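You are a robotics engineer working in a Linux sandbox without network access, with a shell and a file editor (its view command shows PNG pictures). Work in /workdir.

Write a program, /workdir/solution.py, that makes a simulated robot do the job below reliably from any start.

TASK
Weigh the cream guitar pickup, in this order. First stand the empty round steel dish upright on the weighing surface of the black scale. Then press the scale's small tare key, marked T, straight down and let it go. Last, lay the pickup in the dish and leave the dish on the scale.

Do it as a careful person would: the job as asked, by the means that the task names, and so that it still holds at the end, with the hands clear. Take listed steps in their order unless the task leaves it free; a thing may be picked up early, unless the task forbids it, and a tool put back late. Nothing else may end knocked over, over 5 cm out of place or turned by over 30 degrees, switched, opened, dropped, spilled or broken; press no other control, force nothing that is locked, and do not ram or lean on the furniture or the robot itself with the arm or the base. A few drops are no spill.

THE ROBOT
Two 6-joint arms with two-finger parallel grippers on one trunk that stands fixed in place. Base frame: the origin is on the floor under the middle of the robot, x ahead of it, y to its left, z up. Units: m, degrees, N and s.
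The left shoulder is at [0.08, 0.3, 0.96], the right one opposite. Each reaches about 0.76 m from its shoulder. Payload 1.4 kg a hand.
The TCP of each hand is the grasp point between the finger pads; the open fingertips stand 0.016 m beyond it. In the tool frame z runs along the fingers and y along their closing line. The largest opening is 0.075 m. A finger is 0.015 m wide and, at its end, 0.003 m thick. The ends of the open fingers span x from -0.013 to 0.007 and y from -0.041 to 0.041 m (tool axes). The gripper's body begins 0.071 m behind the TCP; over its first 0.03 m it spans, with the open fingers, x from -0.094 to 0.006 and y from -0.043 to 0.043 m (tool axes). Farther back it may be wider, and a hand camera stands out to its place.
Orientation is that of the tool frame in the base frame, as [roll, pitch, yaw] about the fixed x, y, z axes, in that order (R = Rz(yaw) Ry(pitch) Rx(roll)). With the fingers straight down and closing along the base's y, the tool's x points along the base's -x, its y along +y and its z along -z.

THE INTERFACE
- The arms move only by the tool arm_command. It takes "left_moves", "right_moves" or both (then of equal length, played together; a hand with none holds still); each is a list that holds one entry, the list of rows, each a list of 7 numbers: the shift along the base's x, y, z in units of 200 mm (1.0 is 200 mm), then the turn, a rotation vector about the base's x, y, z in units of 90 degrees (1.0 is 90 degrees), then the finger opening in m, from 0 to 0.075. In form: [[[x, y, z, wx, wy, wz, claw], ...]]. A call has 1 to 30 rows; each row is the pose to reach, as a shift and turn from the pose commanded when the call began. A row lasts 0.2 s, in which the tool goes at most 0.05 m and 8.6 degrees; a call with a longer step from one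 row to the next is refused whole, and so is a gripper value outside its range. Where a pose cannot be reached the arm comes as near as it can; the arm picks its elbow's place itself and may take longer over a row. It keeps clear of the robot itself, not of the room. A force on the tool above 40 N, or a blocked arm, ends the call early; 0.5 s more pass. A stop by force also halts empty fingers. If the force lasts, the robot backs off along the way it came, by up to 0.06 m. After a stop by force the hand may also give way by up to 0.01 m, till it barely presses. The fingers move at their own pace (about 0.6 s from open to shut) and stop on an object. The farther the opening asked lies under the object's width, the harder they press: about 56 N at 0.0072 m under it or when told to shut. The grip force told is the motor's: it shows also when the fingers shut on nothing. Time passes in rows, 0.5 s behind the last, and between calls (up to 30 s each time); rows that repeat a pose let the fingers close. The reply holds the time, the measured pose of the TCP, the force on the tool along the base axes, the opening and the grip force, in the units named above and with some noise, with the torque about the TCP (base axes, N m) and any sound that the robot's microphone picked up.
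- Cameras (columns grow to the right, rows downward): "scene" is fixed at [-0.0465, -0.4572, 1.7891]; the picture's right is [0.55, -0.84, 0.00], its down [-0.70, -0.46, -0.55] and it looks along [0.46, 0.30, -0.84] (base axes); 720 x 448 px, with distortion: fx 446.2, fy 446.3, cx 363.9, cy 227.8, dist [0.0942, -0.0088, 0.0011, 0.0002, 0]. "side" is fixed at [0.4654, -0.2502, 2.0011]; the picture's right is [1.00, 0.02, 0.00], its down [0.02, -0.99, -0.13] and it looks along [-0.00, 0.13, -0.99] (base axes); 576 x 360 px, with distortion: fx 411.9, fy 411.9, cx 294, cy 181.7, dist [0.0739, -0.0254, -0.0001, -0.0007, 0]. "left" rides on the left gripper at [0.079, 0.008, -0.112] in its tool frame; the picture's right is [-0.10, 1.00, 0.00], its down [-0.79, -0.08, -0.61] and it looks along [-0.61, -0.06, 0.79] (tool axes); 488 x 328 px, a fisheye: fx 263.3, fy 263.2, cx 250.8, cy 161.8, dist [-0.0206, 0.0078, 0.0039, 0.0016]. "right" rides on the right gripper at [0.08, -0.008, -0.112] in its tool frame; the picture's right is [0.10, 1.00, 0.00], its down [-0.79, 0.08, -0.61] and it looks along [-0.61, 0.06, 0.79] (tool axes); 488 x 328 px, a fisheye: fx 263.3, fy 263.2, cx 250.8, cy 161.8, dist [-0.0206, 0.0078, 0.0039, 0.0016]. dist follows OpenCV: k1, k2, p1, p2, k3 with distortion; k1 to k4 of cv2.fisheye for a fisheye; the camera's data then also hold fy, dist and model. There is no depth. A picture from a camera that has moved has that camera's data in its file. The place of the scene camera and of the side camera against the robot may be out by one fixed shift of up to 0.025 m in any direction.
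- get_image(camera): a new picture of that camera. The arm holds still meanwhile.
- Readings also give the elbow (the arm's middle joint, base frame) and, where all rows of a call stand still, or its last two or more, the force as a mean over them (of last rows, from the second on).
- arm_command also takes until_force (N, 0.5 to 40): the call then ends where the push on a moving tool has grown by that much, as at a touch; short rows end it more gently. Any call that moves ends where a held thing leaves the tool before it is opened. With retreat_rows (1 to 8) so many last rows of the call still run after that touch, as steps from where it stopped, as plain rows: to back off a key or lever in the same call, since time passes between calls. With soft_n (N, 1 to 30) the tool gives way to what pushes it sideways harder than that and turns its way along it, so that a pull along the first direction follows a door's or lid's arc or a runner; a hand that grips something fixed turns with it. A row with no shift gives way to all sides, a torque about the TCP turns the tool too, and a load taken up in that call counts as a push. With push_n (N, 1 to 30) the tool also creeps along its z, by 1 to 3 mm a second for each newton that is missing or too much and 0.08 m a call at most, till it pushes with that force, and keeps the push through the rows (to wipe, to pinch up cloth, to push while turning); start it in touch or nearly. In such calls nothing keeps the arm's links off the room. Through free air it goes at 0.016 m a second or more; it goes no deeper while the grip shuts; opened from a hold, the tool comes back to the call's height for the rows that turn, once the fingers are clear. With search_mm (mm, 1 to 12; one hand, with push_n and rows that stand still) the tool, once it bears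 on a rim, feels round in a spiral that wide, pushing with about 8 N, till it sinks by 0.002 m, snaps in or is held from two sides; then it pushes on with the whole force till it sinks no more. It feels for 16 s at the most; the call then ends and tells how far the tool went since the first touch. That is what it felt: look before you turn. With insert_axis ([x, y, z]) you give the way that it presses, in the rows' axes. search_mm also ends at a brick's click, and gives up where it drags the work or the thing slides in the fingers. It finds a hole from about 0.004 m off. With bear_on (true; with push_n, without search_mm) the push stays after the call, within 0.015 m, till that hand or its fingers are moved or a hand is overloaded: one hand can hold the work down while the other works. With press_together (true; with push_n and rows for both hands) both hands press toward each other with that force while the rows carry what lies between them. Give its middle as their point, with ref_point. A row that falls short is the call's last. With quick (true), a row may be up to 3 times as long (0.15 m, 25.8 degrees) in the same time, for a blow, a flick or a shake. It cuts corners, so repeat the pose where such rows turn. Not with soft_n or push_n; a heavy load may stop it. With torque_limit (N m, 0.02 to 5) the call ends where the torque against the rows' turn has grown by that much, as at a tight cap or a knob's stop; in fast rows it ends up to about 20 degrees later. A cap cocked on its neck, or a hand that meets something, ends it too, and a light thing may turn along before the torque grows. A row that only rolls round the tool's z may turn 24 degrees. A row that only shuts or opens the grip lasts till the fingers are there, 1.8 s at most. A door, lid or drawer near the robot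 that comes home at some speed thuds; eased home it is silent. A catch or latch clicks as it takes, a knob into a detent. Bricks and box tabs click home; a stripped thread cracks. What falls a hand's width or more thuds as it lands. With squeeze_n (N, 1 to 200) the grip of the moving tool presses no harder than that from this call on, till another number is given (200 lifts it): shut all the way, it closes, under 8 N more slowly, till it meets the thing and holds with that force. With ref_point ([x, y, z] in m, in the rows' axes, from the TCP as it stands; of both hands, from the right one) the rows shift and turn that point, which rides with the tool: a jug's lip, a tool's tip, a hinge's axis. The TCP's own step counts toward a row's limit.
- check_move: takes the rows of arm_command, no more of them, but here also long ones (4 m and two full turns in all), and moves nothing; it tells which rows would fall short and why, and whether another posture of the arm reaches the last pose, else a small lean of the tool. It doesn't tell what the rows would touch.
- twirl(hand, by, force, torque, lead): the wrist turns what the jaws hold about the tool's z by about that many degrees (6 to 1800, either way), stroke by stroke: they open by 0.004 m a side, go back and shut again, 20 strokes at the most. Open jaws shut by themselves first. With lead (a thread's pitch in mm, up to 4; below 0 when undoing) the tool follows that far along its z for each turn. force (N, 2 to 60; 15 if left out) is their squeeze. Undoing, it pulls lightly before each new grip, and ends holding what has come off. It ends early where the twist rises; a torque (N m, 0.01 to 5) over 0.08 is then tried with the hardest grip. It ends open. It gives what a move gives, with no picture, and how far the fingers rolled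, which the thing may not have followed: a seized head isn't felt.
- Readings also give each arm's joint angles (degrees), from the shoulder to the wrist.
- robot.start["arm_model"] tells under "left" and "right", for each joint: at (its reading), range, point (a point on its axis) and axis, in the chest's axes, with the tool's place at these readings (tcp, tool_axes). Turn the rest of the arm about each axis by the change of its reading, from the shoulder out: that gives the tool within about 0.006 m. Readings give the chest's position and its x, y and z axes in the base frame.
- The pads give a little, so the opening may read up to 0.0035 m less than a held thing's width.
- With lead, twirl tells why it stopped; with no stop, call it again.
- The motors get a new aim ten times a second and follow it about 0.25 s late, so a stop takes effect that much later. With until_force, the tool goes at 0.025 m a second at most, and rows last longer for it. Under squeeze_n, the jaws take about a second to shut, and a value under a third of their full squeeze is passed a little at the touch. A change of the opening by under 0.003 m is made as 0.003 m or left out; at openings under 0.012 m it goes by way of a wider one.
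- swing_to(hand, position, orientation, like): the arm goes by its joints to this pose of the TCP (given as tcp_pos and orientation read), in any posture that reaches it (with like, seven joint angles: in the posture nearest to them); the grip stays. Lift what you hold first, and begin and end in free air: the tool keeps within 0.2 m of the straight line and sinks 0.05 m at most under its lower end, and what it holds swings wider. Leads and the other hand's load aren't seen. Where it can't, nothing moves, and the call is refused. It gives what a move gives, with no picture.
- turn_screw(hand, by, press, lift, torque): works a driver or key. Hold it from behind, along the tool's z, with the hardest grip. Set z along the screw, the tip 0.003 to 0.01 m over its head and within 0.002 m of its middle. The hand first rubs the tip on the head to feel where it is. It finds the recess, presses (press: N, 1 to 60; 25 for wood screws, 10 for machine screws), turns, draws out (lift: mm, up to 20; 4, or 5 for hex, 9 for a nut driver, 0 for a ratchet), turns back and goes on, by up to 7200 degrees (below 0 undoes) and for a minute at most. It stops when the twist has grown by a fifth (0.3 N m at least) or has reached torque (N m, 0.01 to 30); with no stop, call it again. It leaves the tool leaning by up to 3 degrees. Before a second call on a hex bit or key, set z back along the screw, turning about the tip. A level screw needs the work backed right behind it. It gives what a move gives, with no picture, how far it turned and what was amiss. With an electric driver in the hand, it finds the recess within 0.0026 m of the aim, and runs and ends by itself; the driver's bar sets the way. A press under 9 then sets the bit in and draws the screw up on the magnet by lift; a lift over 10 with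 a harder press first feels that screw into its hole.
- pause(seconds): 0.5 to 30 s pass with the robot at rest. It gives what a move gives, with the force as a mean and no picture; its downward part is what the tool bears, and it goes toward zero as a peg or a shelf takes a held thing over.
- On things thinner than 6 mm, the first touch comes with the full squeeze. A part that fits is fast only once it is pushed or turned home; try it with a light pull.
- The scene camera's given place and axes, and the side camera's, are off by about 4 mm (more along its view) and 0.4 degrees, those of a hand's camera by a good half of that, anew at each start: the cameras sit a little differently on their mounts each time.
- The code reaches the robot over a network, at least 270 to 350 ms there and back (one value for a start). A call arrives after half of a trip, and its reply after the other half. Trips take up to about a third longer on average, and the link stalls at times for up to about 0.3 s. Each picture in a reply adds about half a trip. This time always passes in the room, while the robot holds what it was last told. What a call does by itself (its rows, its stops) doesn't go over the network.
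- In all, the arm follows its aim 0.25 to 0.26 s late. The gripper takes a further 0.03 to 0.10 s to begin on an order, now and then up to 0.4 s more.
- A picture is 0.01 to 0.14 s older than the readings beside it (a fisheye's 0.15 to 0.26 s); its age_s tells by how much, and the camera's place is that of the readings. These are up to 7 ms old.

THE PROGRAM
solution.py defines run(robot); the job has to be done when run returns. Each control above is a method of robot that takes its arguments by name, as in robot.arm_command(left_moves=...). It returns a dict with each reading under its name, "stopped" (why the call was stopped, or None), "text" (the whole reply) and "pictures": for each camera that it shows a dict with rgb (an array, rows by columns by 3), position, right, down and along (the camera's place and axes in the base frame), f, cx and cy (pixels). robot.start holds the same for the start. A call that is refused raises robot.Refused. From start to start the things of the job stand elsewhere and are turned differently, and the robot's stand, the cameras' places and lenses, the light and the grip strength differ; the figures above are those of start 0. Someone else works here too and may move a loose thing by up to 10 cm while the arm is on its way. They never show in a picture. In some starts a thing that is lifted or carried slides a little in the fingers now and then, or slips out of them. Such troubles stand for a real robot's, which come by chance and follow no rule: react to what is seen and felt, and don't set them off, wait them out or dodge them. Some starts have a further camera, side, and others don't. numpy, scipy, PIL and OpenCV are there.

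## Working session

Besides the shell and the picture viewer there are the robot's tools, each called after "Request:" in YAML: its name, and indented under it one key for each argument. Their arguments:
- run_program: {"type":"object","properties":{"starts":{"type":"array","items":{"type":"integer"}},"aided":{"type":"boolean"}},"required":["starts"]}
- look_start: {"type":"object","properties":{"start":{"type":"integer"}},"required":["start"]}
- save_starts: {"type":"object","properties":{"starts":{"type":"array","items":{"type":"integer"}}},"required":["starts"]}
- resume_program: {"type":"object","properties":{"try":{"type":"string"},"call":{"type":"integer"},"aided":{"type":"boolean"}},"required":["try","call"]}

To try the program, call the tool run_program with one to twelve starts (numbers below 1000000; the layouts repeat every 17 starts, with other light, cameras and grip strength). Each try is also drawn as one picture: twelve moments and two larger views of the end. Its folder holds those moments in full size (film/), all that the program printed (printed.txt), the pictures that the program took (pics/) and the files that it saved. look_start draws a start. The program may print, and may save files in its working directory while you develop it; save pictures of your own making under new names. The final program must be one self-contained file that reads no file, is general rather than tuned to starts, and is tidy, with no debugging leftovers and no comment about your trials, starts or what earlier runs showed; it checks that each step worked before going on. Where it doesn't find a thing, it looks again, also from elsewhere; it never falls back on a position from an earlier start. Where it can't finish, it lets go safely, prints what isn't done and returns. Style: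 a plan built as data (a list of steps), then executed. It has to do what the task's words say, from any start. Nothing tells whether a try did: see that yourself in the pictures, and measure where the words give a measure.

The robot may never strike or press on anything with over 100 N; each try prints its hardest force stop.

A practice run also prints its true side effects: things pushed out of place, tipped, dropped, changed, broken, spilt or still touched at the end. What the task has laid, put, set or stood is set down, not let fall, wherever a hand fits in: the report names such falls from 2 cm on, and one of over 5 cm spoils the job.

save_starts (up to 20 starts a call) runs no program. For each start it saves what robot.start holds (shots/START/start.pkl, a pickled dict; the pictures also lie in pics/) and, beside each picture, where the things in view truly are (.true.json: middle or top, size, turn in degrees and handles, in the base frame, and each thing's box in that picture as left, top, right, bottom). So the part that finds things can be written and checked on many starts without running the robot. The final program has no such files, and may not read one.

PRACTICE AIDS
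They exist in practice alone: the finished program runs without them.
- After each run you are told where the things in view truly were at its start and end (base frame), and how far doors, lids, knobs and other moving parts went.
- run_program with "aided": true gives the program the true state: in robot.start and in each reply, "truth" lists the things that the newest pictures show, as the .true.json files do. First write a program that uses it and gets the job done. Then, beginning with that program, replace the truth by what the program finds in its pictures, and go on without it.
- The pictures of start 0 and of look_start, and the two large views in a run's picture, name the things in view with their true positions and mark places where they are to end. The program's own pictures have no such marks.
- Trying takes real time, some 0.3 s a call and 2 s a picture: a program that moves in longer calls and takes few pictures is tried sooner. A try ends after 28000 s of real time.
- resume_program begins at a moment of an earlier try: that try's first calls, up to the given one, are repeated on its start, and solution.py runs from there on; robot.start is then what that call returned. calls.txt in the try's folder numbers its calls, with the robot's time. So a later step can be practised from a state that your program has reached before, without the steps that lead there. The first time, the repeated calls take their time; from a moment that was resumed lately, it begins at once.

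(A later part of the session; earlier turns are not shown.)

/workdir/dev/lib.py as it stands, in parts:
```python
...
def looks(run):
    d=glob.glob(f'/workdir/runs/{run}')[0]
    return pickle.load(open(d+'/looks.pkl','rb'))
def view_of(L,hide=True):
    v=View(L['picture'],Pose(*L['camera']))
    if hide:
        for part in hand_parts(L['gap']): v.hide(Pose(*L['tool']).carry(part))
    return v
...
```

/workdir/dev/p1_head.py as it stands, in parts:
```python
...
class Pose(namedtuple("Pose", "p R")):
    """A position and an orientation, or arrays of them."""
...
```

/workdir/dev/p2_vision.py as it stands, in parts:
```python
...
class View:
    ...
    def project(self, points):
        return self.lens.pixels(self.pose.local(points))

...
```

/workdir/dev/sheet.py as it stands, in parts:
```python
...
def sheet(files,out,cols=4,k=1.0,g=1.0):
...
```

```bash
cd /workdir/dev; cat p5_room.py p6_eyes.py
```

```text
# ---------------------------------------------------------------- the bench and what stands on it

DISH_POINTS = np.vstack([ring(*circle, 16) for circle in (DISH_RIM, DISH_FLOOR, DISH_FOOT)])
PICKUP_POINTS = np.vstack([lattice([np.linspace(-1, 1, 5) * PICKUP_HALF[0], np.array([-1, 1]) * PICKUP_HALF[1],
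                                    (0, PICKUP_HEIGHT)]), lattice([(-PICKUP_TABS, PICKUP_TABS), (0,), (0,)])])
SCALE_POINTS = lattice([np.array([-1, 1]) * half for half in SCALE_HALF] + [(0,)])


def scale_distance(points):
    return box_distance(points, np.append(SCALE_HALF, SCALE_HEIGHT))


def dish_distance(points):
    """Distance from the dish's wall."""
    section = np.stack([np.hypot(points[..., 0], points[..., 1]), points[..., 2]], -1) - DISH_FLOOR
    wall = DISH_WALL - DISH_FLOOR
    nearest = np.clip(section @ wall / (wall @ wall), 0, 1)[..., None] * wall
    return np.linalg.norm(section - nearest, axis=-1)


def pickup_distance(points):
    return box_distance(points, np.append(PICKUP_HALF, PICKUP_HEIGHT))


# mark: the point to look at; play: how far its pose may be off at a second look, as a shift and a rotation vector
Thing = namedtuple("Thing", "finder least_score points distance mark play")
THINGS = {
    "scale": Thing(SCALE, 0.6, SCALE_POINTS, scale_distance, 0.6 * DISPLAY_MIDDLE, [0.006, 0.006, 0, 0, 0, 2]),
    "dish": Thing(DISH, 0.43, DISH_POINTS, dish_distance, ORIGIN, [0.004, 0.004, 0.002, 0.7, 0.7, 0]),
    "pickup": Thing(PICKUP, 0.55, PICKUP_POINTS, pickup_distance, ORIGIN, [0.004, 0.004, 0, 0, 0, 3]),
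}
LENIENCE = 0.8  # this share of the least score is enough where a thing is known to be
GRAZING_PLAY = [0.002, 0.002, 0.002, 0, 0, 1]  # of the pickup, seen from just above
HANGING_PLAY = [0.001, 0.001, 0.003, 4, 4, 1]  # of the dish about the fingers that pinch it


class Room:
    """Where the things are believed to be. What lies behind them is unknown, so the hand keeps out of there."""

    def __init__(self):
        self.bench = BENCH_HEIGHT
        self.poses = {}
        self.seen = set()  # the things that a picture has shown since they were last disturbed
        self.dropped = {}  # where things have slipped out of the fingers
        self.depth = NEAR_DEPTH  # how far ahead the bench is known to be free

    def put(self, name, pose):
        """Record a thing that a picture shows."""
        self.poses[name] = pose
        self.seen.add(name)

    def free_up_to(self, name):
        """The bench is free as far back as a loose thing stands on it."""
        pose = self.poses[name]
        if name != "scale" and pose.p[2] < self.bench + SCALE_HEIGHT / 4:
            self.depth = max(self.depth, pose.carry(THINGS[name].points)[:, 0].max())

    def in_dish(self, point):
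        return "dish" in self.poses and flat_distance(point, self.poses["dish"].p) < DISH_FLOOR[0]

    def support(self, name, point):
        """The height at which a thing would stand at this place."""
        if name == "pickup" and self.in_dish(point):
            return self.poses["dish"].p[2] + DISH_INSIDE
        on_scale = "scale" in self.poses and box_distance(self.poses["scale"].local(point), SCALE_HALF) < 0
        return self.bench + SCALE_HEIGHT * on_scale

    def room_ahead(self, points):
        room = self.depth - points[..., 0]
        if "scale" in self.poses:
            room = np.maximum(room, -box_distance(self.poses["scale"].local(points), SCALE_HALF + 0.02))
        return room

    def crowding(self, points, margins, ignore):
        """0 where all points keep their margins, 1 where one touches something."""
        distances = [THINGS[name].distance(pose.local(points))
                     for name, pose in self.poses.items() if name not in ignore]
        distances += [points[..., 2] - self.bench, self.room_ahead(points) + margins]
        return np.maximum(1 - np.min(distances, axis=0) / margins, 0).max(-1)


# ---------------------------------------------------------------- choosing poses

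def leaning(tilt=0.0, side=0.0, roll=0.0):
    """Fingers down, rolled about themselves, then leant sideways and tilted toward +x."""
    return turn(Y_AXIS, -tilt) @ turn(X_AXIS, side) @ turn(UP, roll) @ FINGERS_DOWN


def tip_at(point, R):
    """Tool poses with the fingertips at a point."""
    return Pose(point - apply(R, FINGERTIP), R)


def raised(poses, height):
    """Poses drawn back, half upward and half along the fingers, till they are that much higher."""
    way = UP - poses.R[..., 2]
    return poses.shifted(way * height / way[..., 2:])


class Planner:
    """Picks tool poses from candidates. A strain of 0 is comfortable; from 1 on a pose is impossible."""

    def __init__(self, arm, room):
        self.arm, self.room = arm, room

    def strain(self, poses, opening, margin, ignore=(), load=None):
        """How near poses come to the arm's limits or to things; load is the points of a held thing."""
        joints, spare = self.arm.solve(poses)
        strain = np.maximum(1 - spare / 5, 0)
        able = strain < 1
        hand = hand_points(opening) if load is None else np.vstack([hand_points(opening), load])
        wrist = self.arm.chain.forward(joints[able] * [1, 1, 1, 1, 1, 0]).carry(lattice(WRIST))
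        margins = margin + 0.04 * np.linalg.norm(np.vstack([hand, lattice(WRIST)]), axis=-1)
        points = np.concatenate([poses.take(able).carry(hand), wrist], axis=-2)
        strain[able] = np.hypot(strain[able], self.room.crowding(points, margins, ignore))
        return strain

    def approach_strain(self, poses, *args):
        """The worst strain on the way down to poses."""
        strain = self.strain(poses, *args)
        for share in (1, 0.6, 0.3):
            able = strain < 1
            strain[able] = np.maximum(strain[able], self.strain(raised(poses.take(able), share * HOVER), *args))
        return strain

    @staticmethod
    def cost(strain, dislike=0.0):
        return np.where(strain < 0.8, 8 * strain ** 2 + dislike, np.inf)

    @staticmethod
    def best(poses, costs):
        return poses.take(costs.argmin()), costs.min()

    @staticmethod
    def feasible(choice, what):
        """The pose of a (pose, cost) pair, if it can be taken at all."""
        if np.isinf(choice[1]):
            raise Trouble(f"there is no way to {what}")
        return choice[0]

    def facing(self, point):
        return turn(UP, self.arm.chain.bearing(point))

    def travel(self, goal, ignore=(), load=None):
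        """Go to a pose by the joints, arched as much as is needed to stay clear."""
        arm = self.arm
        start, end = arm.wanted, arm.solve(goal)[0]
        direct = arm.calibration.tool(start + SHARES * (end - start), arm.calibration.state)
        arches = np.array([0, 0.02, 0.04, 0.07])
        ways = [raised(direct, arch * np.sin(np.pi * SHARES)) for arch in arches]
        strains = [np.mean(self.strain(way, arm.opening, 0.025, ignore, load) ** 4) ** 0.25 for way in ways]
        step, trim = (0.025, np.zeros(6)) if load is None else (0.015, arm.trim)
        arm.follow(ways[np.argmin(strains + arches)], step, trim)

    def waiting_pose(self):
        return Pose(WAITING_PLACE, self.facing(WAITING_PLACE) @ leaning(15))

    def viewpoint(self, target, roll):
        """The best tool pose, rolled about as asked, from which the target shows clear of the fingers; its cost."""
        tilt, side, rolls, distance, short = grid(range(0, 50, 5), (-20, -10, 0, 10, 20),
                                                  roll + np.arange(-45, 46, 15), (0.23, 0.26), (0, 0.05, 0.12))
        facing, mount = self.facing(target), self.arm.calibration.given_mount
        R = facing @ leaning(tilt, side, rolls)
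        sight = mount.R @ unit([0, -0.33, 1])
        poses = Pose(target - short[:, None] * facing[:, 0] - apply(R, mount.p + distance[:, None] * sight), R)
        dislike = 3 * (1 + apply(R, sight)[:, 2]) + np.abs(rolls - roll) / 60 + np.abs(side) / 100 + short * 30
        return self.best(poses, self.cost(self.strain(poses, WIDE_OPEN, 0.03), dislike))

    def dish_hand(self, dish, hold):
        """The best tool pose for the dish to be at a pose with this hold, turned any way and tipped a bit; its cost."""
        yaw, tip = grid(range(-90, 91, 10), (0, 4, 8, 12))
        tipped = Pose(hold.p, turn(Y_AXIS, -tip) @ hold.R)
        poses = dish @ standing(0, 0, 0, self.arm.chain.bearing(dish.p) - dish.yaw + yaw) @ tipped
        strain = self.approach_strain(poses, BY_WALL.opening, 0.006, ["dish"])
        return self.best(poses, self.cost(strain, np.abs(yaw) / 90 + (tip / 6) ** 2))

    def dish_grasp(self, dish, goal):
        """A pinch of the dish's wall that serves both where it stands and where it is to go; its cost."""
        wall = np.array([-DISH_WALL[0], 0, DISH_WALL[1]]) + 0.007 * leaning(DISH_FLARE)[:, 2]
        choices = []
        for roll, lean in zip(*grid((-90, 90), (10, 20, 28, 35, 42))):
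            hold = Pose(wall, turn(Y_AXIS, -DISH_FLARE) @ turn(UP, roll) @ leaning(lean))
            (grasp, here), (_, there) = self.dish_hand(dish, hold), self.dish_hand(goal, hold)
            choices.append((grasp, here + there + abs(lean - 20) / 40))
        return min(choices, key=lambda choice: choice[1])

    def key_hand(self, key):
        """The best tool pose that sets the tip of the shut fingers on the key; its cost."""
        tilt, roll = grid(range(14, 45, 3), range(-45, 46, 15))
        poses = tip_at(key, self.facing(key) @ turn(UP, roll) @ leaning(tilt))
        strain = self.approach_strain(poses, 0, 0.008, ["scale"])
        return self.best(poses, self.cost(strain, tilt / 20 + np.abs(roll) / 60))

    def pickup_hand(self, dish, hold, grip):
        """The best tool pose for the pickup to lie in the dish with this hold; its cost."""
        ahead, aside, yaw, tip = grid((-0.018, -0.012, -0.006, 0, 0.006), (-0.008, 0, 0.008), range(-90, 91, 15),
                                      (-3, 0, 3, 6, 9))
        facing = self.facing(dish.p)
        lift = DISH_INSIDE + PICKUP_TABS * np.abs(np.sin(np.radians(tip)))
        away = standing(0, 0, 0, angle_about(UP, hold.R[:, 2], X_AXIS)) @ hold
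        poses = Pose(dish.p + np.stack([ahead, aside, lift], -1) @ facing.T,
                     facing @ turn(UP, yaw) @ turn(Y_AXIS, -tip)) @ away
        strain = self.approach_strain(poses, min(grip.most_gap + 0.007, WIDE_OPEN), 0.004, ["pickup"])
        dislike = np.hypot(ahead, aside) / 0.015 + np.abs(yaw) / 120 + np.abs(tip) / 6
        return self.best(poses, self.cost(strain, dislike))

    def pickup_grasp(self, pickup, dish):
        """A pinch of the pickup that serves both where it lies and in the dish; its cost and its grip."""
        choices = []
        for grip, yaw, freedom, backs, height in ((BY_SIDES, 0, 1.0, (0, 0.007, 0.014), 0.004),
                                                  (BY_ENDS, 90, 0.4, (0.002, 0.006, 0.01), 0.006)):
            flip, skew, cant = grid((0, 180), *(np.linspace(-most, most, 5) * freedom for most in (16, 10)))
            lift = UP * (height + grip.opening / 2 * np.abs(np.sin(np.radians(cant))))[:, None]
            frames = pickup @ Pose(lift, turn(UP, yaw + flip + skew) @ turn(X_AXIS, cant))
            awkward = ((skew / 10) ** 2 + (cant / 6) ** 2) / freedom + 1 - freedom
            for lean, back in zip(*grid((10, 20, 28, 34, 40, 44, 47), backs)):
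                hold = tip_at(-back * X_AXIS, leaning(lean))
                strain = self.approach_strain(frames @ hold, grip.opening, 0.002, ["pickup"])
                grasp, cost = self.best(frames @ hold, self.cost(strain, awkward + back / 0.015 + abs(lean - 20) / 30))
                if cost < min((choice[1] for choice in choices), default=np.inf):
                    cost += self.pickup_hand(dish, pickup.inverse() @ grasp, grip)[1]
                choices.append((grasp, cost, grip))
        return min(choices, key=lambda choice: choice[1])


# ---------------------------------------------------------------- finding things

def within_reach(pose):
    return box_distance(pose.p - BENCH_MIDDLE, BENCH_HALF) < 0


class Eyes:
    """Finds things with the cameras and keeps the room's record of them."""

    def __init__(self, robot, arm, room, planner):
        self.robot, self.arm, self.room, self.planner = robot, arm, room, planner
        self.fixed_views = {name: View(picture) for name, picture in robot.start["pictures"].items()
                            if name in FIXED_CAMERAS}
        self.rolls = dict.fromkeys(THINGS, 0)  # a thing that was missed is next looked for from another side
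        self.scale_seen = False  # in the newest view
        self.shows_weight = None  # on the display in the newest view; None where it could not be read
        arm.calibration.learn_mount(View(robot.start["pictures"][HAND]), arm.gap)

    def picture(self, camera):
        return self.robot.get_image(camera=camera)["pictures"][camera]

    def view(self):
        """What the hand's camera shows past the fingers."""
        view = View(self.picture(HAND), self.arm.camera)
        for part in hand_parts(self.arm.gap):
            view.hide(self.arm.pose.carry(part))
        return view

    def look(self):
        """A view that also improves the calibration if it shows the scale."""
        self.arm.calibration.forget(Calibration.SLACK, 0)
        view = self.view()
        self.scale_seen, self.shows_weight = False, None
        if "scale" in self.room.poses:
            self.sight_scale(view, self.room.poses["scale"].at(DISPLAY_MIDDLE), 0.03)
        return view

    def sight_scale(self, view, middle, half):
        """Measure the scale if its display shows within a square round a point."""
        calibration, room, past = self.arm.calibration, self.room, copy.deepcopy(view)
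        if "dish" in room.poses:
            past.hide(room.poses["dish"].carry(DISH_POINTS))
        hits = [hit for pattern in (SCALE, LADEN_SCALE) for hit in pattern.find(past, middle, half, room.bench)]
        if "scale" in room.poses:
            hits.append(refine(LADEN_SCALE, past, room.poses["scale"], THINGS["scale"].play))
        for score, guess in best_first(hits)[:3]:
            if score > THINGS["scale"].least_score and calibration.learn_scale(past, self.arm.joints, guess):
                scale = calibration.scale(calibration.state)
                room.bench, view.pose = scale.p[2], self.arm.camera
                room.put("scale", scale)
                self.scale_seen, self.shows_weight = True, display_shows_weight(view, scale)
                return

    def choose(self, name, hits):
        """The pose of the best hit that is good enough, else None."""
        room = self.room
        for score, pose in best_first(hits):
            known = name in room.seen and flat_distance(pose.p, room.poses[name].p) < 0.015
            if within_reach(pose) and score > THINGS[name].least_score * (LENIENCE if known else 1):
                return pose
        return None

    def spot(self, name, view, near, half):
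        """The pose of a thing if the view shows it within a square round a point, else None."""
        room = self.room
        if name == "scale":
            if not self.scale_seen:
                self.sight_scale(view, near, half + 0.03)
            return room.poses["scale"] if self.scale_seen else None
        levels = {room.support(name, point) for point in area(near, half, half / 3, 0).reshape(-1, 3)}
        pose = self.choose(name, [hit for z in levels for hit in THINGS[name].finder.find(view, near, half, z)
                                  if room.support(name, hit[1].p) == z])
        if pose is None and name == "dish" and name in room.dropped:
            pose = self.choose(name, DISH.find_fallen(view, room.dropped[name], 0.06, room.bench))
        return pose

    def measure(self, name, view, expected, play=None, pivot=ORIGIN):
        """The exact pose of a thing that should be at about the expected one."""
        thing = THINGS[name]
        score, pose = refine(thing.finder, view, expected, play or thing.play, pivot)
        if score < LENIENCE * thing.least_score:
            self.room.seen.discard(name)
            raise Trouble(f"the {name} is not where it was")
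        return pose

    def suggestions(self, name):
        """Places that the fixed cameras suggest; those that they agree on come first."""
        thing = THINGS[name]
        hits = [(score / thing.least_score, pose.at(thing.mark)) for view in self.fixed_views.values()
                for score, pose in thing.finder.find(view, BENCH_MIDDLE, BENCH_HALF[1], self.room.bench)
                if within_reach(pose)]
        rated = [(sum(other ** 4 for other, at in hits if flat_distance(at, place) < 0.06), place)
                 for _, place in hits]
        places = []
        for _, place in best_first(rated):
            if all(flat_distance(place, earlier) > 0.06 for earlier in places):
                places.append(place)
        return places[:3]

    def places(self, name):
        """Where to look for a thing: where it was, where the fixed cameras suggest, then all over the bench."""
        if name in self.room.poses:
            yield self.room.poses[name].at(THINGS[name].mark)
        else:
            yield from self.suggestions(name)[:1]
        self.planner.travel(self.planner.waiting_pose())
        self.fixed_views = {camera: View(self.picture(camera)) for camera in self.fixed_views}
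        yield from self.suggestions(name)
        for y in np.linspace(-0.75, 0.75, 5) * BENCH_HALF[1]:
            yield BENCH_MIDDLE + y * Y_AXIS

    def look_at(self, place, roll):
        """A view of a place, or None if the hand cannot get to see it."""
        pose, cost = self.planner.viewpoint(np.append(place[:2], self.room.support("pickup", place)), roll)
        if np.isinf(cost):
            return None
        self.arm.opening = WIDE_OPEN
        self.planner.travel(pose)
        return self.look()

    def locate(self, name):
        """Find a thing and measure it from a good viewpoint."""
        for place in self.places(name):
            for _ in range(3):
                view = self.look_at(place, self.rolls[name])
                pose = view and self.spot(name, view, place, 0.13)
                if pose is None:
                    break
                self.room.put(name, pose)
                aimed, place = place, pose.at(THINGS[name].mark)
                if flat_distance(aimed, place) < 0.05:
                    self.room.free_up_to(name)
                    return pose
            self.room.seen.discard(name)
            self.rolls[name] = wrapped(self.rolls[name] + 40, 120)
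        raise Trouble(f"the {name} is nowhere to be seen")
```

```bash
cd /workdir/dev; cat p7_steps.py; cat debug.py hook_drop.py lib.py brief.sh ed.py
```

```text
# ---------------------------------------------------------------- the job

# hold: the tool's pose on the thing; refuge: the tool's pose for putting it down if something goes wrong
Load = namedtuple("Load", "grip hold refuge")


class Job:
    """The steps of the job, the checks that they are done, and the handling that they share."""

    def __init__(self, robot):
        self.arm, self.room = Arm(robot), Room()
        self.planner = Planner(self.arm, self.room)
        self.eyes = Eyes(robot, self.arm, self.room, self.planner)
        self.load = None
        self.calibrated = self.tared = False

    def approach(self, grip, grasp):
        """Bring the open fingers round a thing; another look on the way corrects the grasp."""
        arm, poses, name = self.arm, self.room.poses, grip.name
        hold = poses[name].inverse() @ grasp
        arm.opening = grip.opening
        self.planner.travel(raised(grasp, HOVER))
        poses[name] = self.eyes.measure(name, self.eyes.look(), poses[name])
        self.room.seen.discard(name)
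        arm.settle(raised(poses[name] @ hold, JUST_ABOVE))
        if not (self.straddle(hold) if grip is BY_ENDS else self.descend(poses[name] @ hold)):
            raise Trouble(f"the fingers do not get round the {name}")

    def descend(self, grasp):
        """Go down to a grasp; tells whether the fingers got there."""
        return self.arm.settle(grasp, tries=1, most=0.009) < 0.006

    def straddle(self, hold):
        """The pickup's ends leave little room: centre the fingers by sight, and again if one comes down on its top."""
        arm, poses = self.arm, self.room.poses
        tool = arm.goal
        for _ in range(3):
            top = refine(PICKUP, self.eyes.view(), poses["pickup"], GRAZING_PLAY)[1].at(UP * PICKUP_HEIGHT)
            poses["pickup"] = poses["pickup"].shifted(tool.R[:, 1] * np.clip(tool.local(top)[1], -0.003, 0.003))
            arm.settle(raised(poses["pickup"] @ hold, JUST_ABOVE))
            if self.descend(poses["pickup"] @ hold):
                return True
            tool = arm.pose
        return False

    def holding(self):
        return self.load.grip.least_gap < self.arm.gap < self.load.grip.most_gap

    def check_grip(self):
        if not self.holding():
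            raise Trouble(f"the fingers do not hold the {self.load.grip.name}")

    def take(self, grip, grasp):
        """Grip a thing with this tool pose and lift it."""
        arm, room, name = self.arm, self.room, grip.name
        self.approach(grip, grasp)
        self.load = Load(grip, room.poses[name].inverse() @ arm.pose, arm.pose)
        arm.grip(0.0)
        self.check_grip()
        lifted = raised(arm.pose, max(room.bench + CARRY - room.poses[name].p[2], 0.02))
        arm.move(lifted, trim=arm.trim_for(lifted, UP * grip.weight))
        arm.settle(lifted, 0.004)
        self.check_grip()

    def set_down(self, rest):
        """Lower the load till its support bears it, with the tool at about this pose, and let go."""
        arm = self.arm
        arm.move(raised(rest, 0.008), 0.006)
        arm.move(rest, 0.003, np.zeros(6))
        for _ in range(6):
            if not arm.lower(0.004):
                break
        self.let_go()

    def let_go(self):
        arm, room, (grip, hold, _) = self.arm, self.room, self.load
        thing = arm.pose @ hold.inverse()
        room.poses[grip.name] = standing(*thing.p[:2], room.support(grip.name, thing.p), thing.yaw)
        if not self.holding():
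            room.dropped[grip.name] = thing.p
        self.load = None
        arm.relax()
        arm.grip(min(arm.gap + grip.release, WIDE_OPEN))
        self.back_off()

    def back_off(self):
        self.arm.relax()
        self.arm.move(raised(self.arm.goal, HOVER))

    def recover(self):
        """After a trouble: put back what the hand still holds, and get the fingers clear."""
        if self.load is None:
            if self.arm.pose.p[2] < self.room.bench + 0.08:
                self.back_off()
        elif self.holding():
            self.arm.move(raised(self.load.refuge, CARRY))
            self.set_down(self.load.refuge)
        else:
            self.let_go()

    def dish_hold(self):
        """Measure how the dish hangs in the fingers; the dish's x is taken to point away from them."""
        self.check_grip()
        tool, hold = self.arm.pose, self.load.hold
        hold = self.eyes.measure("dish", self.eyes.view(), tool @ hold.inverse(), HANGING_PLAY, hold.p).inverse() @ tool
        self.load = self.load._replace(hold=standing(0, 0, 0, angle_about(UP, -hold.p, X_AXIS)) @ hold)
        return self.load.hold

    def survey(self):
        """Find the scale, calibrate the arm on it from three sides, and find the pickup, which is in the way."""
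        arm = self.arm
        arm.move(arm.goal.shifted(UP * max(BENCH_HEIGHT + 0.095 - arm.goal.p[2], 0)), 0.025)
        self.planner.travel(self.planner.waiting_pose())
        scale = self.eyes.locate("scale")
        for roll in (-70, 70):
            self.eyes.look_at(scale.at(THINGS["scale"].mark), roll)
            if not self.eyes.scale_seen:
                scale = self.eyes.locate("scale")
        self.eyes.locate("pickup")
        self.calibrated = True

    def move_dish(self):
        arm, planner = self.arm, self.planner
        dish = self.eyes.locate("dish")
        if self.dish_on_scale():
            return
        self.tared = self.tared and self.pickup_in_dish()
        goal = standing(*self.room.poses["scale"].at(PAN_MIDDLE), 0)
        self.take(BY_WALL, planner.feasible(planner.dish_grasp(dish, goal), "take the dish"))
        hold = self.dish_hold()
        rest = planner.feasible(planner.dish_hand(goal, hold), "set the dish down")
        above = rest.shifted(UP * (CARRY - SCALE_HEIGHT))
        arm.follow(between(arm.goal @ hold.inverse(), above @ hold.inverse()) @ hold, 0.015)
        self.load = self.load._replace(refuge=rest)
        arm.settle(above, 0.004)
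        self.set_down(planner.feasible(planner.dish_hand(goal, self.dish_hold()), "set the dish down"))
        self.eyes.locate("dish")

    def press_key(self):
        arm, room, planner, eyes = self.arm, self.room, self.planner, self.eyes
        eyes.locate("scale")
        if not self.dish_on_scale():
            return
        press = planner.feasible(planner.key_hand(room.poses["scale"].at(KEY_TOP)), "reach the key")
        arm.opening = 0.0
        planner.travel(raised(press, HOVER))
        arm.settle(press.shifted(UP * 0.025))
        eyes.look()
        if not eyes.scale_seen:
            raise Trouble("the scale is not where it was")
        press = tip_at(room.poses["scale"].at(KEY_TOP), press.R)
        arm.settle(press.shifted(UP * 0.015))
        arm.settle(press.shifted(UP * 0.008))
        for _ in range(7):
            arm.lower(0.004)
            clicked = "click" in arm.reading["text"]
            if clicked:
                break
        trim = arm.trim
        arm.move(arm.goal, trim=trim + arm.trim_for(press, -UP * KEY_FORCE))
        arm.move(press.shifted(UP * 0.025), trim=trim)
        eyes.locate("scale")
        self.tared = clicked if eyes.shows_weight is None else not eyes.shows_weight

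    def move_pickup(self):
        planner, room = self.planner, self.room
        pickup = self.eyes.locate("pickup")
        if self.pickup_in_dish():
            return
        *choice, grip = planner.pickup_grasp(pickup, room.poses["dish"])
        self.take(grip, planner.feasible(choice, "take the pickup"))
        hold = self.load.hold
        rest = planner.feasible(planner.pickup_hand(room.poses["dish"], hold, grip), "lay the pickup down")
        planner.travel(raised(rest, HOVER), ["pickup"], hold.inverse().carry(PICKUP_POINTS))
        self.arm.settle(raised(rest, HOVER), 0.004)
        expected = room.poses["dish"]
        rest = rest.shifted(self.eyes.measure("dish", self.eyes.view(), expected).p - expected.p)
        self.arm.settle(raised(rest, 0.02), 0.003)
        self.set_down(rest)
        self.eyes.locate("dish")
        self.eyes.locate("pickup")

    def withdraw(self):
        self.planner.travel(self.planner.waiting_pose())

    def surveyed(self):
        return self.calibrated

    def dish_on_scale(self):
        poses = self.room.poses
        return "dish" in self.room.seen and flat_distance(poses["dish"].p, poses["scale"].at(PAN_MIDDLE)) < 0.02

    def scale_tared(self):
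        return self.tared

    def pickup_in_dish(self):
        room, pickup = self.room, self.room.poses.get("pickup")
        return "pickup" in room.seen and room.in_dish(pickup.p) and pickup.p[2] > room.poses["dish"].p[2]

    def hand_clear(self):
        return flat_distance(self.arm.pose.p, WAITING_PLACE) < 0.04


Step = namedtuple("Step", "name act done tries")
PLAN = [
    Step("find the scale and the pickup", Job.survey, Job.surveyed, 3),
    Step("stand the dish on the scale", Job.move_dish, Job.dish_on_scale, 8),
    Step("press the tare key", Job.press_key, Job.scale_tared, 5),
    Step("lay the pickup in the dish", Job.move_pickup, Job.pickup_in_dish, 8),
    Step("take the hand away", Job.withdraw, Job.hand_clear, 3),
]


def attempt(job, name, *actions):
    """Carry out actions one after another; tells whether that went without trouble."""
    try:
        for action in actions:
            action(job)
        return True
    except Trouble as trouble:
        print(f"Trying to {name}: {trouble}.")
        return False


def run(robot):
    """Always work on the first step that is not done, so that one which has come undone is done again."""
    job = Job(robot)
    tries = dict.fromkeys(PLAN, 0)
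    while left := [step for step in PLAN if not step.done(job)]:
        step = left[0]
        if tries[step] == step.tries:
            attempt(job, "get clear", Job.recover, Job.withdraw)
            print("Not done:", "; ".join(step.name for step in PLAN if not step.done(job)))
            return
        tries[step] += 1
        if not attempt(job, step.name, step.act):
            attempt(job, "get clear", Job.recover)
    print("Done: the pickup lies in the dish on the tared scale.")


# ======== development logging (not part of the final program)
import functools, pickle as _pickle, traceback as _tb, time as _time
_LOG, _REC = open("dbg.txt", "w"), []
np.set_printoptions(linewidth=220, suppress=True, precision=1)
_TRUTH, _CMD = {}, []
def _say(*a):
    print(*a, file=_LOG, flush=True)
def _mm(v):
    return np.round(np.asarray(v) * 1e3, 1)
class _Robot:
    def __init__(self, robot):
        self._r, self.start, self.Refused, self.n = robot, robot.start, robot.Refused, 0
        self._truth(robot.start)
    def _truth(self, reply):
        for o in reply.get("truth") or []:
            _TRUTH[o["name"]] = o
    def __getattr__(self, name):
        def call(**kw):
            self.n += 1
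            reply = getattr(self._r, name)(**kw)
            self._truth(reply)
            return reply
        return call
def _wrap(cls, name, after):
    f = getattr(cls, name, None)
    if f is None: return
    @functools.wraps(f)
    def g(self, *a, **k):
        out = f(self, *a, **k)
        after(self, out, *a, **k)
        return out
    setattr(cls, name, g)
def _cmd(arm, out, rows, **k):
    r = arm.reading
    _CMD.append(dict(n=arm.robot.n, rows=np.array(rows), k=k, read=tuple(arm.read_pose), joints=r["right_joint angles"], F=r["right_ft_force"], T=r["right_ft_torque"], gap=r["right_finger_gap"], stopped=r["stopped"], t=r["time"]))
    extra = [l for l in r["text"].split("\n") if not l.startswith(("left_", "right_", "right joints", "left joints", "chest", "time", "truth")) and l.strip()]
    _say(f"  #{arm.robot.n} t{r['time']:.0f} n{len(rows)} g{_mm(arm.goal.p)} e{_mm(arm.pose.p - arm.goal.p)} a{apart(arm.pose, arm.goal)[1]:.1f} F{np.array(r['right_ft_force'])} gap {r['right_finger_gap']*1e3:.1f}/{r['right_grasp_force']:.0f}", k or "", r["stopped"] or "", " ".join(extra)[:200])
def _settle(arm, out, goal, *a, **k):
    _say(f" settle {out*1e3:.1f} trim {arm.trim} q {arm.joints}")
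_NAMES = {"dish": "steel parts dish", "pickup": "cream humbucker pickup", "scale": "bench scale"}
def _err(name, pose, room):
    t, pan = _TRUTH.get(_NAMES[name]), _TRUTH.get("bench scale pan")
    if t is None or pan is None or "scale" not in room.poses: return ""
    mid = pose.at(UP * {"dish": .021, "pickup": .009, "scale": .009}[name])
    return f"ERR {_mm(room.poses['scale'].local(mid) - PAN_MIDDLE + pan['top'] - t['centre'])} yaw {wrapped(pose.yaw - room.poses['scale'].yaw - t.get('yaw', 0), 180):.1f} true tilt {t.get('tilt')}"
def _look(eyes, view, *a, **k):
    c = eyes.arm.calibration
    _say(f"LOOK #{eyes.robot.n} scale_seen {eyes.scale_seen} weight {eyes.shows_weight} q {c.state[:6]} scale {_mm(c.state[12:15])} {c.state[15]:.1f} slack {_mm(c.state[16:19])}")
    _REC.pop(); _view(eyes, view)
def _view(eyes, view):
    c = eyes.arm.calibration
    _REC.append(dict(n=eyes.robot.n, picture=eyes._last, joints=eyes.arm.joints, state=c.state.copy(), camera=tuple(view.pose), tool=tuple(eyes.arm.pose), gap=eyes.arm.gap, truth=copy.deepcopy(_TRUTH), things={k: tuple(v) for k, v in eyes.room.poses.items()}))
def _picture(eyes, out, camera):
    eyes._last = out
def _spot(eyes, pose, name, view, *a, **k):
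    if pose is None: return _say(f"SPOT {name} None")
    _say(f"SPOT {name} {_mm(pose.p)} {pose.yaw:.1f} score {float(THINGS[name].finder.score(view, pose)):.2f}", _err(name, pose, eyes.room))
def _near(eyes, out, name, view, pose, *a):
    _say(f"MEASURE #{eyes.robot.n} {name} score {float(THINGS[name].finder.score(view, out)):.2f} {_mm(out.p)} tilt {out.tilt:.1f} vs expected {_mm(out.p - pose.p)} {to_rotvec(out.R @ pose.R.T)}", _err(name, out, eyes.room))
_wrap(Arm, "command", _cmd); _wrap(Arm, "settle", _settle)
_wrap(Eyes, "picture", _picture); _wrap(Eyes, "look", _look); _wrap(Eyes, "spot", _spot); _wrap(Eyes, "measure", _near); _wrap(Eyes, "view", _view)
_wrap(Planner, "pickup_grasp", lambda p, out, *a, **k: _say(f"GRASP cost {out[1]:.1f} {out[2]}"))
def _enter(name):
    f = getattr(Job, name)
    @functools.wraps(f)
    def g(self, *a, **k):
        _say(f"== {name}")
        try:
            out = f(self, *a, **k)
        except Trouble as e:
            _say(f"== {name} TROUBLE {e}"); raise
        if isinstance(out, (bool, np.bool_)): _say(f"== {name} -> {out}")
        return out
    setattr(Job, name, g)
for _n in "approach take set_down let_go recover survey move_dish press_key move_pickup withdraw".split():
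    _enter(_n)
PLAN = [s._replace(act=getattr(Job, s.act.__name__)) for s in PLAN]
_run = run
def run(robot):
    try:
        _run(_Robot(robot))
    except Exception:
        _say(_tb.format_exc()); print("CRASH", _tb.format_exc()[-300:])
    finally:
        _pickle.dump(_REC, open("looks.pkl", "wb"))
        _pickle.dump((_CMD, {k: v for k, v in robot.start.items() if k != "pictures"}), open("cmds.pkl", "wb"))
_refine = refine
def refine(finder, view, expected, play, pivot=ORIGIN):
    s, p = _refine(finder, view, expected, play, pivot)
    if play is GRAZING_PLAY:
        _say(f"GRAZE score {s:.2f} shift in camera axes {_mm((p.p - expected.p) @ view.pose.R)}")
    return s, p


# ======== development only: let go of a load in mid-carry once, to test the recovery
_JOB, _DONE = [], set()
_init = Job.__init__
def _init2(self, robot):
    _init(self, robot); _JOB.append(self)
Job.__init__ = _init2
_follow = Arm.follow
_rng = np.random.default_rng()
def _follow2(arm, poses, step=0.025, trim=None):
    job = _JOB[0]
    if job.load and job.load.grip.name in _WHAT and job.load.grip.name not in _DONE and flat_distance(poses.p[0], poses.p[-1]) > 0.1:
        name = job.load.grip.name; _DONE.add(name)
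        mids = (poses @ job.load.hold.inverse()).p
        d = box_distance(job.room.poses["scale"].local(mids), SCALE_HALF)
        want = _rng.uniform(0.0, 0.06) if name == "dish" else _rng.uniform(-0.02, 0.1)
        k = max(np.abs(d - want).argmin(), 1)
        if name == "dish" and _rng.random() < 0.3: k = max(flat_distance(mids, job.room.poses["pickup"].p).argmin(), 1)
        _say(f"DROP {name} at {_mm(mids[k])} edge {d[k]*1e3:.0f}")
        _follow(arm, poses.take(slice(0, k + 1)), step, trim)
        arm.grip(min(arm.gap + 0.02, WIDE_OPEN)); _follow(arm, between(arm.goal, raised(arm.goal, 0.015)), 0.012, np.zeros(6)); arm.grip(0.0)
        raise Trouble("dropped on purpose")
    return _follow(arm, poses, step, trim)
Arm.follow = _follow2
import pickle,sys,os,glob,time
HERE=os.path.dirname(os.path.abspath(__file__))
exec(''.join(open(f'{HERE}/{f}').read() for f in ('p1_head.py','p2_vision.py','p3_calibration.py','p4_arm.py','p5_room.py','p6_eyes.py')))
from sheet import sheet
np.set_printoptions(linewidth=220,suppress=True,precision=2)
def looks(run):
    d=glob.glob(f'/workdir/runs/{run}')[0]
    return pickle.load(open(d+'/looks.pkl','rb'))
def view_of(L,hide=True):
    v=View(L['picture'],Pose(*L['camera']))
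    if hide:
        for part in hand_parts(L['gap']): v.hide(Pose(*L['tool']).carry(part))
    return v
def true_pose(L,name):
    t=L['truth'].get({'dish':'steel parts dish','pickup':'cream humbucker pickup'}[name]); pan=L['truth'].get('bench scale pan')
    if t is None or 'scale' not in L['things']: return None
    return standing(*Pose(*L['things']['scale']).at(np.array(t['centre'])+PAN_MIDDLE-pan['top']-UP*{'dish':.021,'pickup':.009}[name]),t['yaw']+Pose(*L['things']['scale']).yaw)
def show(L,k=1.,dots=True):
    im=cv2.resize(L['picture']['rgb'][...,::-1],None,fx=k,fy=k,interpolation=cv2.INTER_CUBIC); v=view_of(L)
    if dots:
        for name,p in L['things'].items():
            pts=THINGS[name].points if name!='scale' else np.vstack([OUTLINE_EDGES.points[::3],KEY_TOP])
            for u in v.project(Pose(*p).carry(pts)):
                if np.abs(u).max()<2000: cv2.circle(im,tuple(((u+.5)*k).astype(int).tolist()),1,(0,255,0),-1)
    cv2.putText(im,f"#{L['n']}",(5,15),0,.5,(0,255,255),1); return im
if __name__=='__main__':
    Ls=looks(sys.argv[1]); ns=[int(a) for a in sys.argv[4:]]
    sheet([show(L,float(sys.argv[3])) for L in Ls if not ns or L['n'] in ns],'/workdir/view/s.png',int(sys.argv[2]))
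#!/bin/bash
# brief.sh RUNGLOB [from-pattern]
for r in /workdir/runs/$1; do echo "--- $(basename $r)"; awk -v p="${2:-.}" '$0~p{f=1} f' $r/dbg.txt | grep -E "^(SPOT|MEASURE|DROP|GRASP|GRAZE|Traceback|  File|[A-Za-z]*Error)|^== (survey|move_dish|press_key|move_pickup) TROUBLE" | grep -v "SPOT scale" | sed -E 's/ vs expected.*ERR/ ERR/; s/ yaw -?[0-9.]+//; s/Grip\(name=.pickup., //; s/, least_gap.*//' | cut -c1-130; done
def sub(f,*pairs):
    s=open(f).read()
    for a,b in pairs:
        assert s.count(a)==1,(f,a,s.count(a))
        s=s.replace(a,b)
    open(f,'w').write(s)
def cut(f,a,b,new):
    s=open(f).read(); i=s.index(a); j=s.index(b,i) if b else len(s)
    open(f,'w').write(s[:i]+new+s[j:])
```

```bash
cd /workdir/dev; cp -r . /tmp/old5 2>/dev/null; mkdir -p old5; cp p*.py old5/; cat > t_crop.py <<'E'
from lib import *
ims=[]
for run,mid,ns in (('023_start2009*',[0.508,-0.185,0.918],None),('019_start140*',[0.535,-0.19,0.918],None)):
    Ls=looks(run)
    for L in Ls:
        if L['n']<70: continue
        v=view_of(L); 
        pan=Pose(*L['things']['scale'])
        u=v.project(np.array([mid]))[0]
        if not(30<u[0]<458 and 30<u[1]<298): continue
        im=cv2.getRectSubPix(L['picture']['rgb'][...,::-1].copy(),(130,130),tuple(u.astype(float)))
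        im=cv2.resize(im,None,fx=2.3,fy=2.3,interpolation=cv2.INTER_CUBIC)
        cv2.putText(im,f"{run[:3]} #{L['n']}",(5,15),0,.5,(0,255,255),1); ims.append(im)
print(len(ims))
sheet(ims[:6]+ims[-6:],'/workdir/view/s.png',4)
E
python3 t_crop.py; ls /workdir/runs | tail -14
```

```text
54
022_start1022
022_start1026
023_start2006
023_start2007
023_start2008
023_start2009
023_start2010
023_start2011
023_start2012
023_start2013
023_start2014
023_start2015
023_start2016
023_start2017
```

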